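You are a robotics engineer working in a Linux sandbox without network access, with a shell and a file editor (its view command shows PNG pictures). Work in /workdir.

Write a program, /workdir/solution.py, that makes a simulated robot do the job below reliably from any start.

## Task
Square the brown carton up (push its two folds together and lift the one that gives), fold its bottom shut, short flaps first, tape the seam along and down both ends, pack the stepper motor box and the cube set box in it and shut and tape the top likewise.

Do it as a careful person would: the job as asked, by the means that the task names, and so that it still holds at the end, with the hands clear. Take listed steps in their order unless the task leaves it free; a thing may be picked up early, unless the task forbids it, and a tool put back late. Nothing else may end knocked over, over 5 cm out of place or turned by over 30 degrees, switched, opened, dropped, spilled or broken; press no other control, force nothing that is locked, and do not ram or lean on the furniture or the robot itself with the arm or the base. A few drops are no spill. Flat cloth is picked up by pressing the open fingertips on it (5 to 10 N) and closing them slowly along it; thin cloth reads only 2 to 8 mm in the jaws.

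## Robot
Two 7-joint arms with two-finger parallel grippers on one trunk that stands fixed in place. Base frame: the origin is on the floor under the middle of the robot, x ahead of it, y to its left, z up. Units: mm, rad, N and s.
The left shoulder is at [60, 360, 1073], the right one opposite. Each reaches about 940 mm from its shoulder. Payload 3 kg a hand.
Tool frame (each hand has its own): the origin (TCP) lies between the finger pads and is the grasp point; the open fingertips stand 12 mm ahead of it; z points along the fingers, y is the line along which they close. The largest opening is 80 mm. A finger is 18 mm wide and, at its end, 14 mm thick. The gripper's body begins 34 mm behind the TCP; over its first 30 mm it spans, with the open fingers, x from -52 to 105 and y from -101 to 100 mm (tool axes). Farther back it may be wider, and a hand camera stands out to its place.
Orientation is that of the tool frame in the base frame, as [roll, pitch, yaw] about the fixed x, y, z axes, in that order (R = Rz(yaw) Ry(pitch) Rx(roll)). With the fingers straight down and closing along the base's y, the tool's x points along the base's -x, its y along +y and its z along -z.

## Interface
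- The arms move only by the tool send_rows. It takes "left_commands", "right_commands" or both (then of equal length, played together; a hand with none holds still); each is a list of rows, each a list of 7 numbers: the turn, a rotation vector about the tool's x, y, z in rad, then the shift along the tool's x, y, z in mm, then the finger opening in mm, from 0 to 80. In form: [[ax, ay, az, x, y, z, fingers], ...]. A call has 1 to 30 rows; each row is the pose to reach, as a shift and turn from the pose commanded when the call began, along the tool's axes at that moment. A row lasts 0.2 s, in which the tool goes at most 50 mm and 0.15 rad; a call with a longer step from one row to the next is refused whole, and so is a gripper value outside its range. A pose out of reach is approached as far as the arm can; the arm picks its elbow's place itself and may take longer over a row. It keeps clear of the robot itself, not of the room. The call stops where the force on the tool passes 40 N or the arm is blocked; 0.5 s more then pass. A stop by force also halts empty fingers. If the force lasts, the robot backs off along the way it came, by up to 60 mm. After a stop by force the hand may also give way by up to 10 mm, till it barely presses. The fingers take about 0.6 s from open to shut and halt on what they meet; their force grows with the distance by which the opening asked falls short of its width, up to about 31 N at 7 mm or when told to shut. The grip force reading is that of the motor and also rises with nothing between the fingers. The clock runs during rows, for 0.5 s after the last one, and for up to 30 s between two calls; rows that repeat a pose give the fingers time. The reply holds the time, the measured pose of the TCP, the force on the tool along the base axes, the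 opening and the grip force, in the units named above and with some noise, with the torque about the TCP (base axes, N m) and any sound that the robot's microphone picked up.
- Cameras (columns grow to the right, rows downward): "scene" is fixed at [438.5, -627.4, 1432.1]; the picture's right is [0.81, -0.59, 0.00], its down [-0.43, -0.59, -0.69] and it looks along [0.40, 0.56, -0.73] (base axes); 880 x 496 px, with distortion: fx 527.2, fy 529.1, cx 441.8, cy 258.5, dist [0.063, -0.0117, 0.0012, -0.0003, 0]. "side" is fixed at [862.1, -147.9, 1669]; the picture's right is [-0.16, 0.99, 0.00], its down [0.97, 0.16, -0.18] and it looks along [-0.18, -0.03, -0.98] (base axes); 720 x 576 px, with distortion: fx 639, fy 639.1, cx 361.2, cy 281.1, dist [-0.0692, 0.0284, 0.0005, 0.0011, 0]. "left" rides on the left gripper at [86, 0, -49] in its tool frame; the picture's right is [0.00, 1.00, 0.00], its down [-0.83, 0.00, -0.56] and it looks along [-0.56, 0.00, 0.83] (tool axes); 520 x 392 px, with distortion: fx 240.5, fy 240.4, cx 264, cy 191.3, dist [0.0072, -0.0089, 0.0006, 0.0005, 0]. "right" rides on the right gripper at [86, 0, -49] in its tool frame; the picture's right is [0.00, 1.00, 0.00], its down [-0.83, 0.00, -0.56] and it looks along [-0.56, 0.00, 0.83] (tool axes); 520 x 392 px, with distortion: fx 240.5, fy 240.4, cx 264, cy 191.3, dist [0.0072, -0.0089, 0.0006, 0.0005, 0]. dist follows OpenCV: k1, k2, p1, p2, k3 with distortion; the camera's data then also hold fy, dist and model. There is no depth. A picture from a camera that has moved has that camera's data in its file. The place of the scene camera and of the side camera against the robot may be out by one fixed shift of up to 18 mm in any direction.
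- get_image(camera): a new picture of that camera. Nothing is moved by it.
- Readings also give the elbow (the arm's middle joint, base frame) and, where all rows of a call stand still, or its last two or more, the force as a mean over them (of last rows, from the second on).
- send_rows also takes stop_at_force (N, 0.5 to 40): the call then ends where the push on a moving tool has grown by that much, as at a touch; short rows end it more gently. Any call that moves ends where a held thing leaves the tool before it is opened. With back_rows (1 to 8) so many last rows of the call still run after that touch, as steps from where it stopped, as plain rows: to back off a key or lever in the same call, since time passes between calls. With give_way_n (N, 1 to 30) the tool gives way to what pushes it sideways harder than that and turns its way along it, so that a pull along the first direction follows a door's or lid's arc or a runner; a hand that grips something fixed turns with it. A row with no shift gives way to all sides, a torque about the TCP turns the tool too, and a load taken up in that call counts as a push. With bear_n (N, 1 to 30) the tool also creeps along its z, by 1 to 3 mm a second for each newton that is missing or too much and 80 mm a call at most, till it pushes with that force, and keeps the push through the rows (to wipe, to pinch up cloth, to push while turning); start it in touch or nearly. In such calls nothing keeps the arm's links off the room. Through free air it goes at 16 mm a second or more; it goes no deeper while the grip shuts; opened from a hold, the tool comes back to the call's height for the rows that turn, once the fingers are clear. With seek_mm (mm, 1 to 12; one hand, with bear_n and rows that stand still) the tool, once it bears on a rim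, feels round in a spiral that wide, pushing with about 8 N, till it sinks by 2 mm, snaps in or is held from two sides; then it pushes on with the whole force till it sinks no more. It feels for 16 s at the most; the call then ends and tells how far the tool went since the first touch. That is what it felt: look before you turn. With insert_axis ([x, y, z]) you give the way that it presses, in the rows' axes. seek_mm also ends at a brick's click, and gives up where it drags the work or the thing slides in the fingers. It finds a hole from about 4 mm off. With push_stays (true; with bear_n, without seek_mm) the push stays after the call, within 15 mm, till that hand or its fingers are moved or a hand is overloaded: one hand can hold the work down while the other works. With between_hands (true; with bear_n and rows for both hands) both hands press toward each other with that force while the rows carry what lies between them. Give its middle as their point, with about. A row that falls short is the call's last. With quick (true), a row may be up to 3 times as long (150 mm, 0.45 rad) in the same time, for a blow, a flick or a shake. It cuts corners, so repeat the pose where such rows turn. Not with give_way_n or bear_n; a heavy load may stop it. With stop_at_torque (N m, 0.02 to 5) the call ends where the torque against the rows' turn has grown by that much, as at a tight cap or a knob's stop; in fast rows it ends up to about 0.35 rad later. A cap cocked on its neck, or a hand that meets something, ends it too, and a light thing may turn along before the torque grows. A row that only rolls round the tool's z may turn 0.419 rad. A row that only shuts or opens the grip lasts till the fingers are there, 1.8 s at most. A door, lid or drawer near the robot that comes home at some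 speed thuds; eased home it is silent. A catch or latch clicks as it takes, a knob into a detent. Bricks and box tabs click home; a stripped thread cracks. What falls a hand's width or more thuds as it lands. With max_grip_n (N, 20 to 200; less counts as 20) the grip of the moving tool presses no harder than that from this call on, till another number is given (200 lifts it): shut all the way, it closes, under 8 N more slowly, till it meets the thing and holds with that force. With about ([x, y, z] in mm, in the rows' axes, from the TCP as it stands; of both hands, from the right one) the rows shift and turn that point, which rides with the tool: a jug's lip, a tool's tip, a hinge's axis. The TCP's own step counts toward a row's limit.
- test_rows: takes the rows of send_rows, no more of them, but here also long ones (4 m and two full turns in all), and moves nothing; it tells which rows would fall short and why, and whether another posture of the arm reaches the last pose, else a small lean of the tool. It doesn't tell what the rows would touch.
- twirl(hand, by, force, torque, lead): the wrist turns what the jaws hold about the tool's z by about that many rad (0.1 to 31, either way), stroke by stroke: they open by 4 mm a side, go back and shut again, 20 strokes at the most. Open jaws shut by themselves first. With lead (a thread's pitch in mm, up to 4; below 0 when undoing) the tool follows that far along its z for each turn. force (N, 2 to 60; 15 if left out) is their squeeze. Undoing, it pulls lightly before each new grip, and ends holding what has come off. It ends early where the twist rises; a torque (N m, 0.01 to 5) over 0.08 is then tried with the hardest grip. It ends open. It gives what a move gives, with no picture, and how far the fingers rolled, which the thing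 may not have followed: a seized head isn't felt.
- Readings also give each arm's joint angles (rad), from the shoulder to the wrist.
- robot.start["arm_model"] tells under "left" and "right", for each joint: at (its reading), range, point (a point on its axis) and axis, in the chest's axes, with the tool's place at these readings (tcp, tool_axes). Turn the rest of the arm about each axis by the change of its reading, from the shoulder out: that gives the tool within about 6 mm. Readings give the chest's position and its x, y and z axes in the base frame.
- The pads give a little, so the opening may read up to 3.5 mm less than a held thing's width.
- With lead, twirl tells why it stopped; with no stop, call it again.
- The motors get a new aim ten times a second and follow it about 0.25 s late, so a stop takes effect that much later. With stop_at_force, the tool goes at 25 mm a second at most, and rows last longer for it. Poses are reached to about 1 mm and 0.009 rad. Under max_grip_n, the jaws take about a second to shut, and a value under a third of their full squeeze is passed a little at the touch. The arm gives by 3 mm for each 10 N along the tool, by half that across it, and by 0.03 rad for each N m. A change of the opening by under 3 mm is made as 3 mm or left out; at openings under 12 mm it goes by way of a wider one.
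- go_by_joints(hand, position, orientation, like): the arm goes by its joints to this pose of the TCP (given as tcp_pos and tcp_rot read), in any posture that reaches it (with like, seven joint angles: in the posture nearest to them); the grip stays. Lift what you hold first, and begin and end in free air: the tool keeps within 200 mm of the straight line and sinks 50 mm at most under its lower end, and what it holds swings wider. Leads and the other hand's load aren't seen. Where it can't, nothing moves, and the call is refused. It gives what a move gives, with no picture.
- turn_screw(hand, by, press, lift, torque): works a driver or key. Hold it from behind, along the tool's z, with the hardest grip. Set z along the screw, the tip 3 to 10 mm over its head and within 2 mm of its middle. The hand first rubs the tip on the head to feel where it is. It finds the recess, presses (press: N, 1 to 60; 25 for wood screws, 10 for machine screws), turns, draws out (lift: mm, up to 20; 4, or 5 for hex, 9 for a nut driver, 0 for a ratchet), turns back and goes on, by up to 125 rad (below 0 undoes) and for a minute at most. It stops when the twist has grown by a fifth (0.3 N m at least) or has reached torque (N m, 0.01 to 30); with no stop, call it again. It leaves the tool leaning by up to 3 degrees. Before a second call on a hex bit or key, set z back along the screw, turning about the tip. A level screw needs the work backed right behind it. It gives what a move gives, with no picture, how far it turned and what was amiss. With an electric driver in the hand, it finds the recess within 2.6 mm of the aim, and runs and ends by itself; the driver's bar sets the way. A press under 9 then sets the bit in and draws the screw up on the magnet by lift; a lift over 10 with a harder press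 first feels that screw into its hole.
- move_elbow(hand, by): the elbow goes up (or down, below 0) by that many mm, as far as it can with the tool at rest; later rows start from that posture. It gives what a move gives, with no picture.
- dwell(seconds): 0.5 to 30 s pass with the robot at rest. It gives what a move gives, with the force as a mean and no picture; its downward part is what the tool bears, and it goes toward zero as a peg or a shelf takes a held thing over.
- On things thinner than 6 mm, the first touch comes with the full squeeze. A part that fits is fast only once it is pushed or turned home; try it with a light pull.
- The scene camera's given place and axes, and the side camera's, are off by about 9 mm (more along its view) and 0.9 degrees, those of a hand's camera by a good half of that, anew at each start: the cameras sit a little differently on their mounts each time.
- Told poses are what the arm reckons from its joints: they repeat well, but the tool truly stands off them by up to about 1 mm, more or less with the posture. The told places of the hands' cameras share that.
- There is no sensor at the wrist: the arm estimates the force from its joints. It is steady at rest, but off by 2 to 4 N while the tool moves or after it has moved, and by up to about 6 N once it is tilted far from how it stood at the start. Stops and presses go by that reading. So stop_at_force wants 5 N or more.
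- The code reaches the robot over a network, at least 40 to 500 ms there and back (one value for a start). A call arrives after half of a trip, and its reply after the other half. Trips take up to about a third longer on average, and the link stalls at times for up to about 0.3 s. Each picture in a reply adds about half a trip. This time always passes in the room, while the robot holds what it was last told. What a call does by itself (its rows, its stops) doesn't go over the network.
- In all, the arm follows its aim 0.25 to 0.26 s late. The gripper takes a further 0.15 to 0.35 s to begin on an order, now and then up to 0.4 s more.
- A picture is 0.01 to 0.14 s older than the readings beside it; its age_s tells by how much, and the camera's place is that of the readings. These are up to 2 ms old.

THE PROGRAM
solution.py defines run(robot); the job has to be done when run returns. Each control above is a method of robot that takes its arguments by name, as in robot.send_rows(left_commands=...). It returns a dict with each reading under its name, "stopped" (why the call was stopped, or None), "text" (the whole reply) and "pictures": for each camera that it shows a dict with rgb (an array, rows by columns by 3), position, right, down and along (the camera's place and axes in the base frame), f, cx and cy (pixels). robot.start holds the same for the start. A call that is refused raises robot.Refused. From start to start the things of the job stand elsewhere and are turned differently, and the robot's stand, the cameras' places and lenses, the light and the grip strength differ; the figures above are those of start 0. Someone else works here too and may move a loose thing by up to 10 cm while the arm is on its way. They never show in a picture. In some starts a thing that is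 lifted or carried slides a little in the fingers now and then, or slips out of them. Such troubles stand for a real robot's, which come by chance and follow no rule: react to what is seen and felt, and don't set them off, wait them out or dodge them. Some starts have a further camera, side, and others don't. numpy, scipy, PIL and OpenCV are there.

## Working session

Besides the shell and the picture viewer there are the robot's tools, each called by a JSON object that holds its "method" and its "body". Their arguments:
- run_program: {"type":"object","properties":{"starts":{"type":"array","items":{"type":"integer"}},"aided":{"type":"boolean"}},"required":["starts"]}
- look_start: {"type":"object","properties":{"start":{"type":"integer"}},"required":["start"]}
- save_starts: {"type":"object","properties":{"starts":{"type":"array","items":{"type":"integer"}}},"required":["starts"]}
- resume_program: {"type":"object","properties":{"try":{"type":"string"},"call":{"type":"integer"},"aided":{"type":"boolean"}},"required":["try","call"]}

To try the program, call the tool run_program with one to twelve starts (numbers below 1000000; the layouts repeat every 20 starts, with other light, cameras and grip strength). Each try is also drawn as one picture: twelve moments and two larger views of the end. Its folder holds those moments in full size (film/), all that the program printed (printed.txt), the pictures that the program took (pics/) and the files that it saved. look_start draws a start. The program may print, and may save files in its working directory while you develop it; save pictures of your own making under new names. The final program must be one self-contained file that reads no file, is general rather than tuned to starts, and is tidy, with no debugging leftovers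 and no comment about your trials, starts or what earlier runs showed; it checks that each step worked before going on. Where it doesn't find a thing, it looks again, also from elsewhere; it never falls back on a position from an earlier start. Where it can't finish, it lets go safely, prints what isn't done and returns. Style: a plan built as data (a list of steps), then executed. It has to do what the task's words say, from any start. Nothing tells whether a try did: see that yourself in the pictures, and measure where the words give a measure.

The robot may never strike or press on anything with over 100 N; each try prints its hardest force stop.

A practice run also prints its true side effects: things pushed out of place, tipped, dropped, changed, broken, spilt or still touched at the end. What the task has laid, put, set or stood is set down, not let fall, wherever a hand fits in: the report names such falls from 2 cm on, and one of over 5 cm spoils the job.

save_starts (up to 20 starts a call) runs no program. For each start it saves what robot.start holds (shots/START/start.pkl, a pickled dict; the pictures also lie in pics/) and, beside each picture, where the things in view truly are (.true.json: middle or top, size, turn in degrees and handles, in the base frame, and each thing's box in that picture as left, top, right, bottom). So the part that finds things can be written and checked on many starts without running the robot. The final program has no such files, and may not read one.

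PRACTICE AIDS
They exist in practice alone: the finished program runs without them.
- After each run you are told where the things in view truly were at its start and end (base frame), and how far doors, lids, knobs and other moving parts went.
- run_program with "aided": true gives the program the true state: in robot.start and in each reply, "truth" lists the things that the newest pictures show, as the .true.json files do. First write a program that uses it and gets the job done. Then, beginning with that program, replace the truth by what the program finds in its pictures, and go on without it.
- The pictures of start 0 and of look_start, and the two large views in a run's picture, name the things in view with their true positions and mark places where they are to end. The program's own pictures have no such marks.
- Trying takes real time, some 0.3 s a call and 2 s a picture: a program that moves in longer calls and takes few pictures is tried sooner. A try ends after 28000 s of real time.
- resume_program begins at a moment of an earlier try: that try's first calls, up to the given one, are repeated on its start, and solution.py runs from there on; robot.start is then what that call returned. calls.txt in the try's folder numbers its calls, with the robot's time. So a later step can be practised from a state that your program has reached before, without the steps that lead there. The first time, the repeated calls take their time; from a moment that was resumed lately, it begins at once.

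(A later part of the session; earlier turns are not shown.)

View /workdir/tmp/m.png

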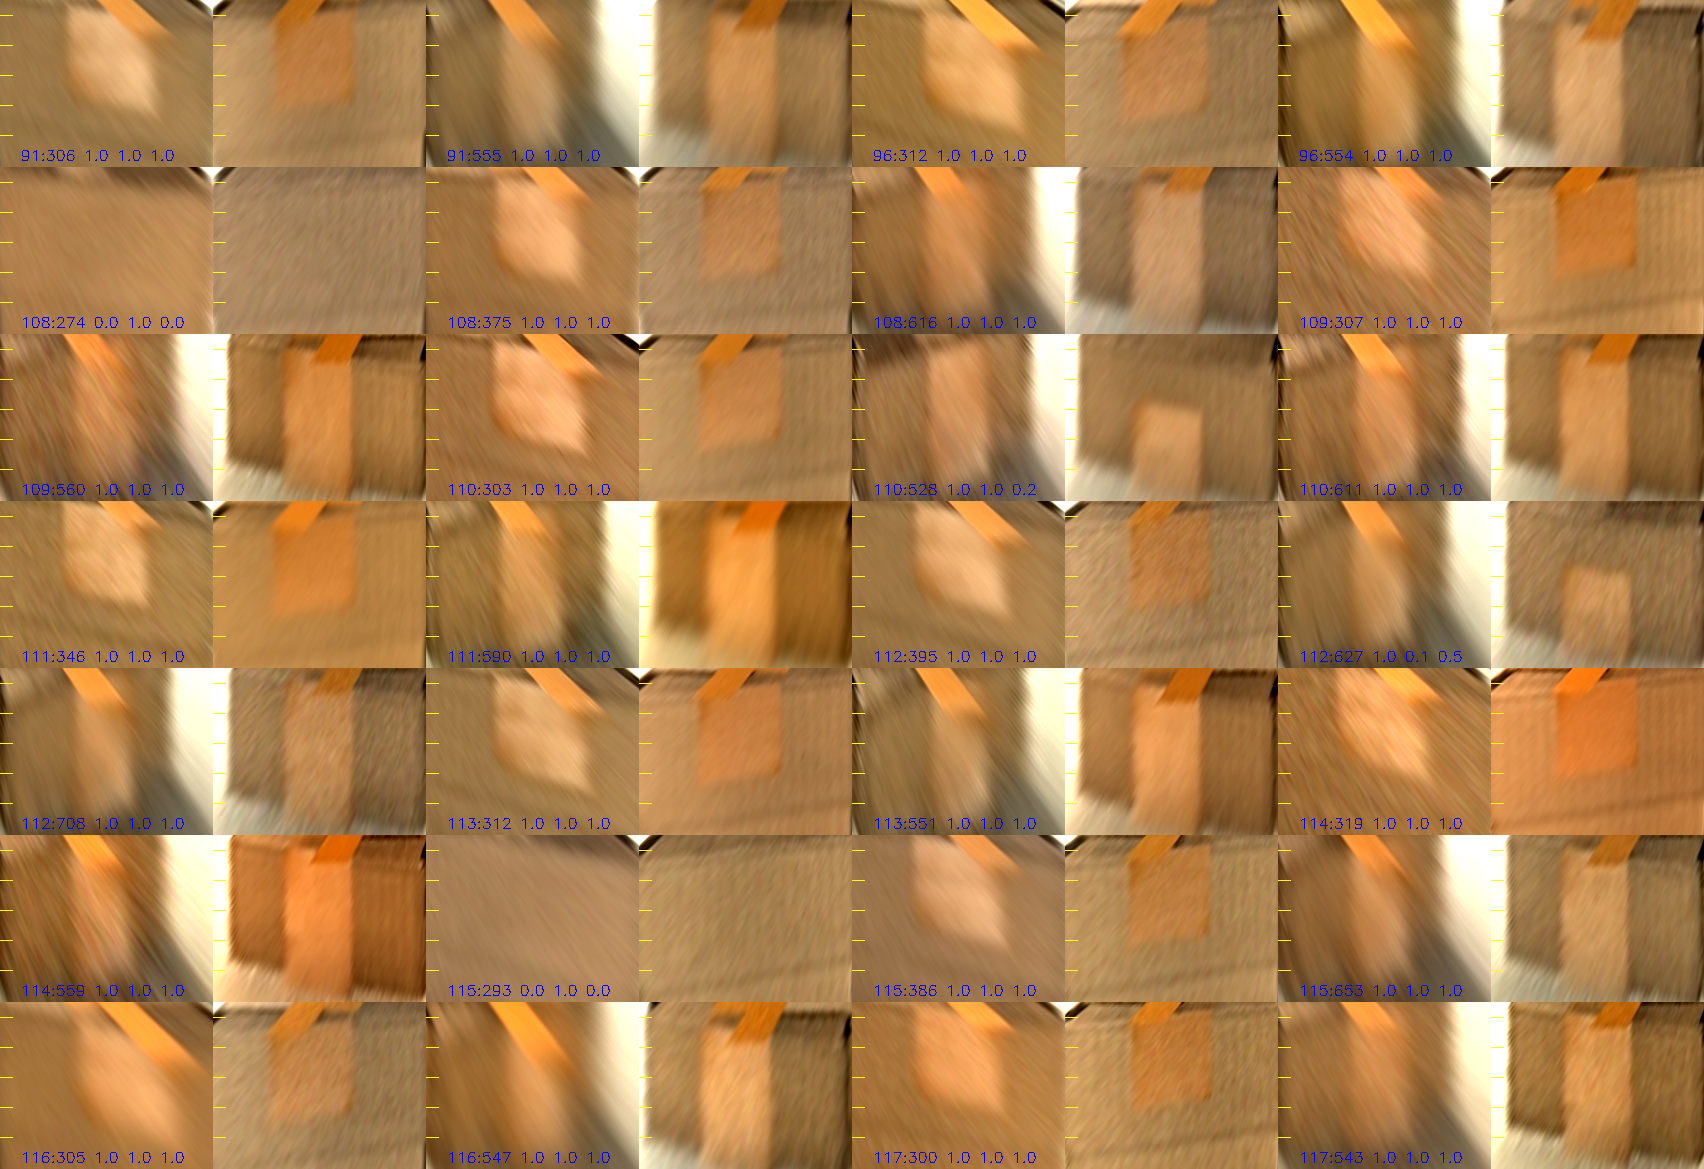

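View /workdir/tmp/ends.png

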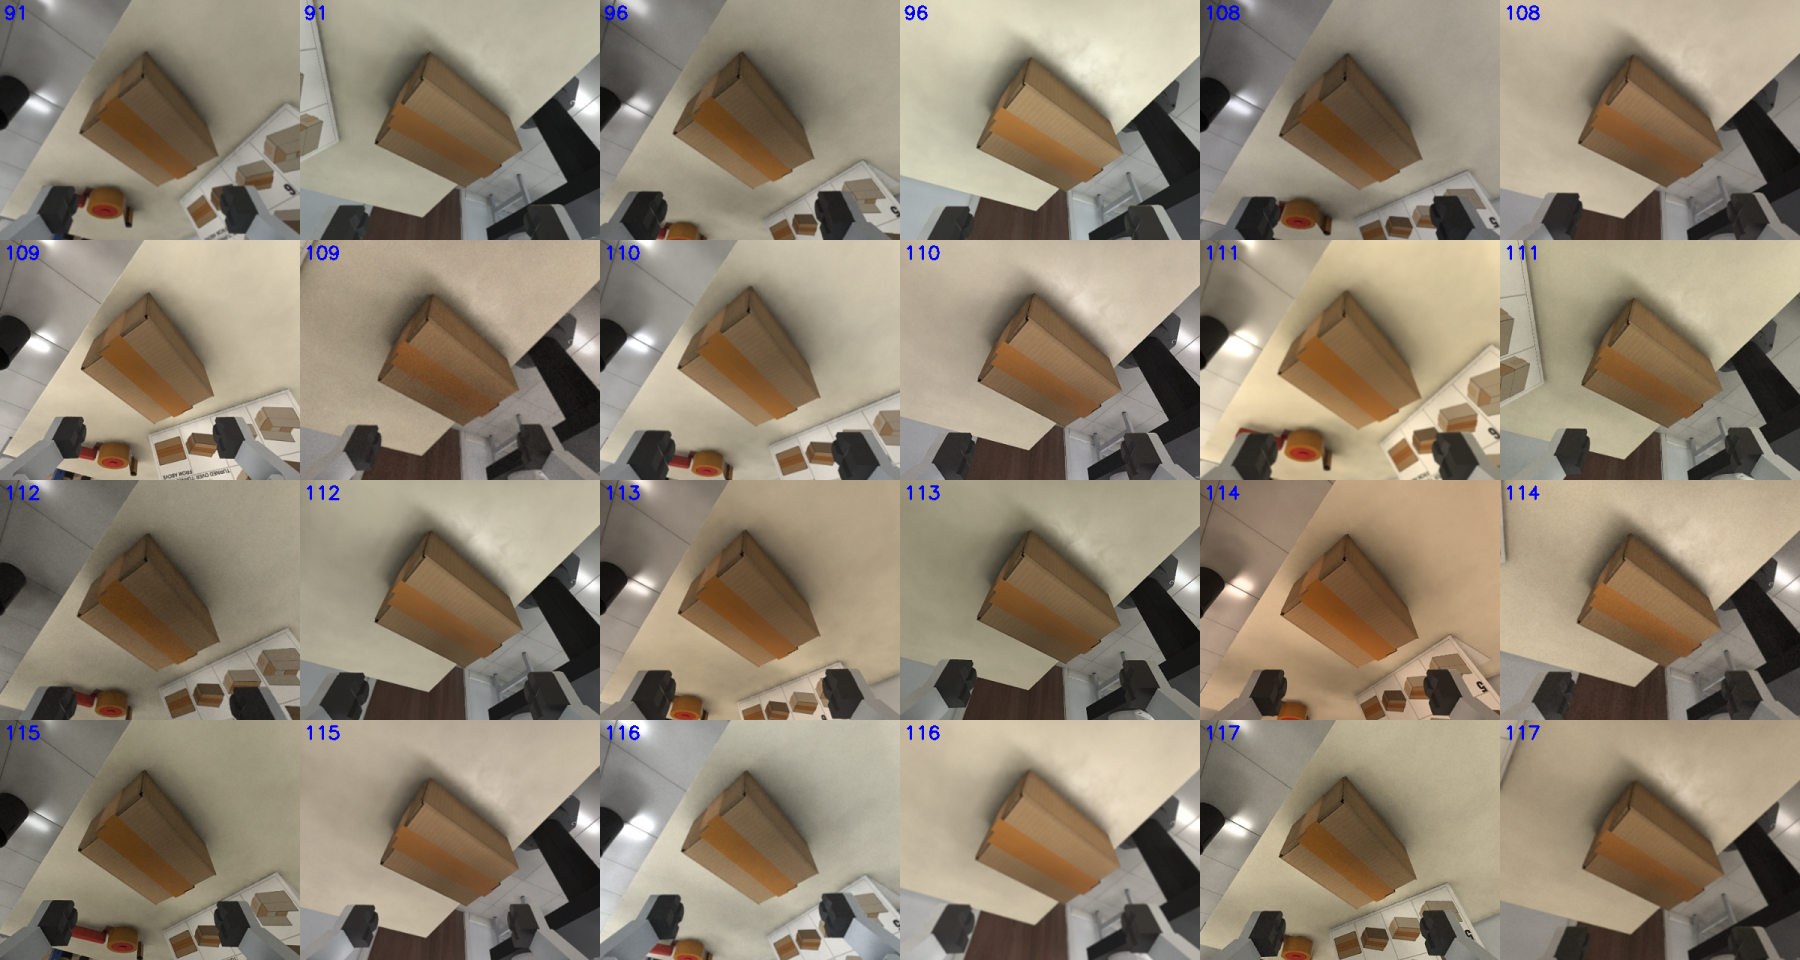

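View /workdir/runs/072_start112/film.png

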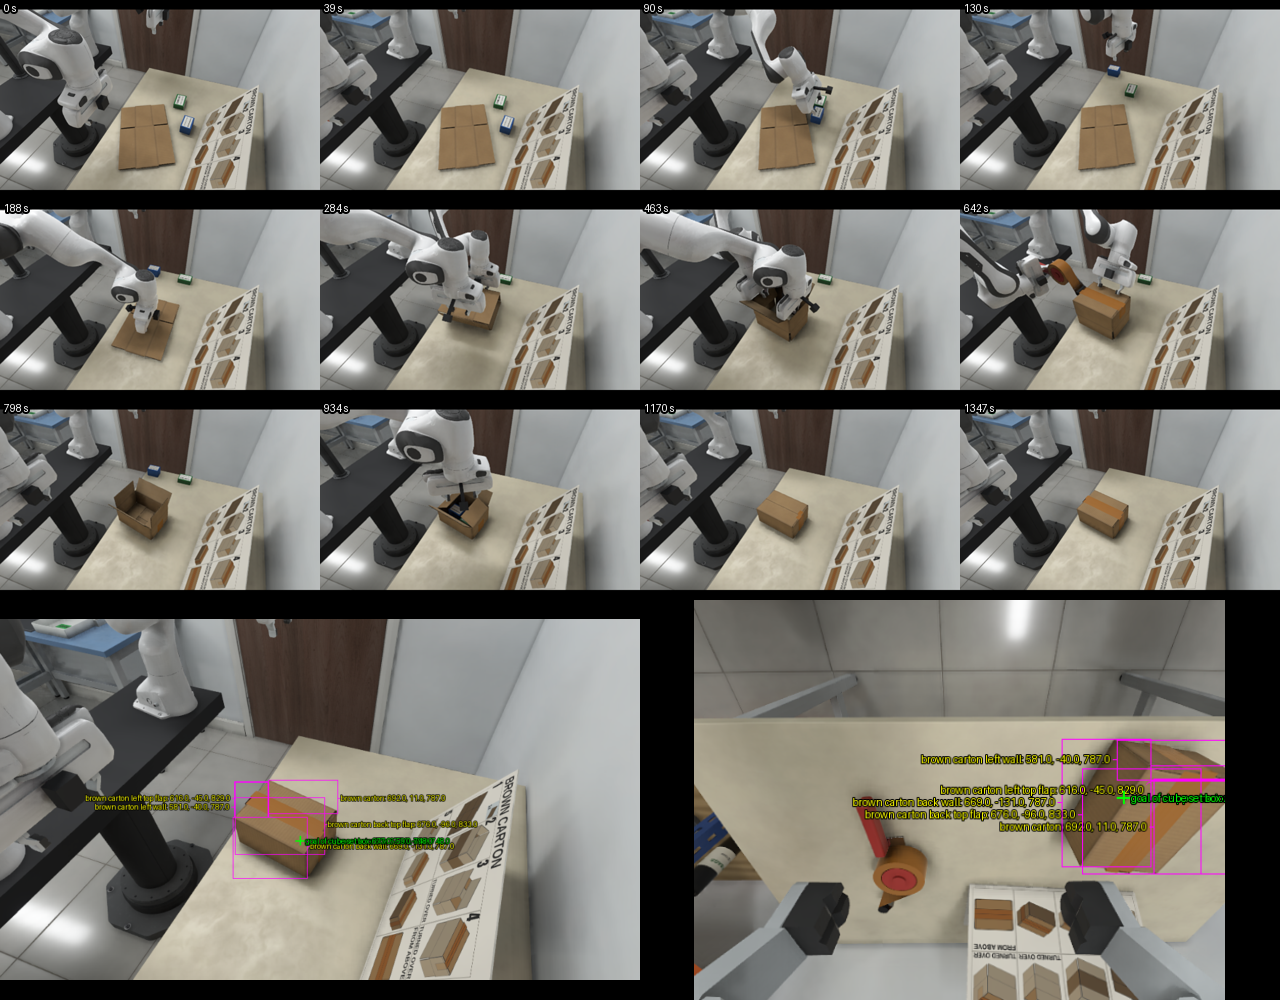

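```bash
cd /workdir && cmp solution.py solution_072.py && echo same && grep -n "^import\|^from" solution.py && grep -n -i "open(\|truth\|pickle\|json\|\.save\|imwrite\|sleep\|TODO\|debug\|trial\|start [0-9]" solution.py; grep -n "print(" solution.py; awk 'length>120' solution.py | wc -l; sed -n 1,16p solution.py
```

```text
same
6:import itertools
7:from collections import Counter
8:from dataclasses import dataclass, replace
10:import cv2
11:import numpy as np
12:from scipy.optimize import least_squares
13:from scipy.spatial.transform import Rotation
25:        print(f'Trouble ({name}): {trouble}.')
1826:            print('Not done: ' + '; '.join(left.name for left in PLAN[index:]) + '.')
1829:    print('The carton is packed, shut and taped.')
0
"""Square a flat carton, shut and tape its bottom, pack two boxes in it, shut and tape its top.

Things are found with the two hand cameras, by fitting their shapes to coloured outlines.
The job is the list PLAN at the end of the file. Lengths are in mm, angles in degrees.
"""
import itertools
from collections import Counter
from dataclasses import dataclass, replace

import cv2
import numpy as np
from scipy.optimize import least_squares
from scipy.spatial.transform import Rotation


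class Trouble(Exception):
```

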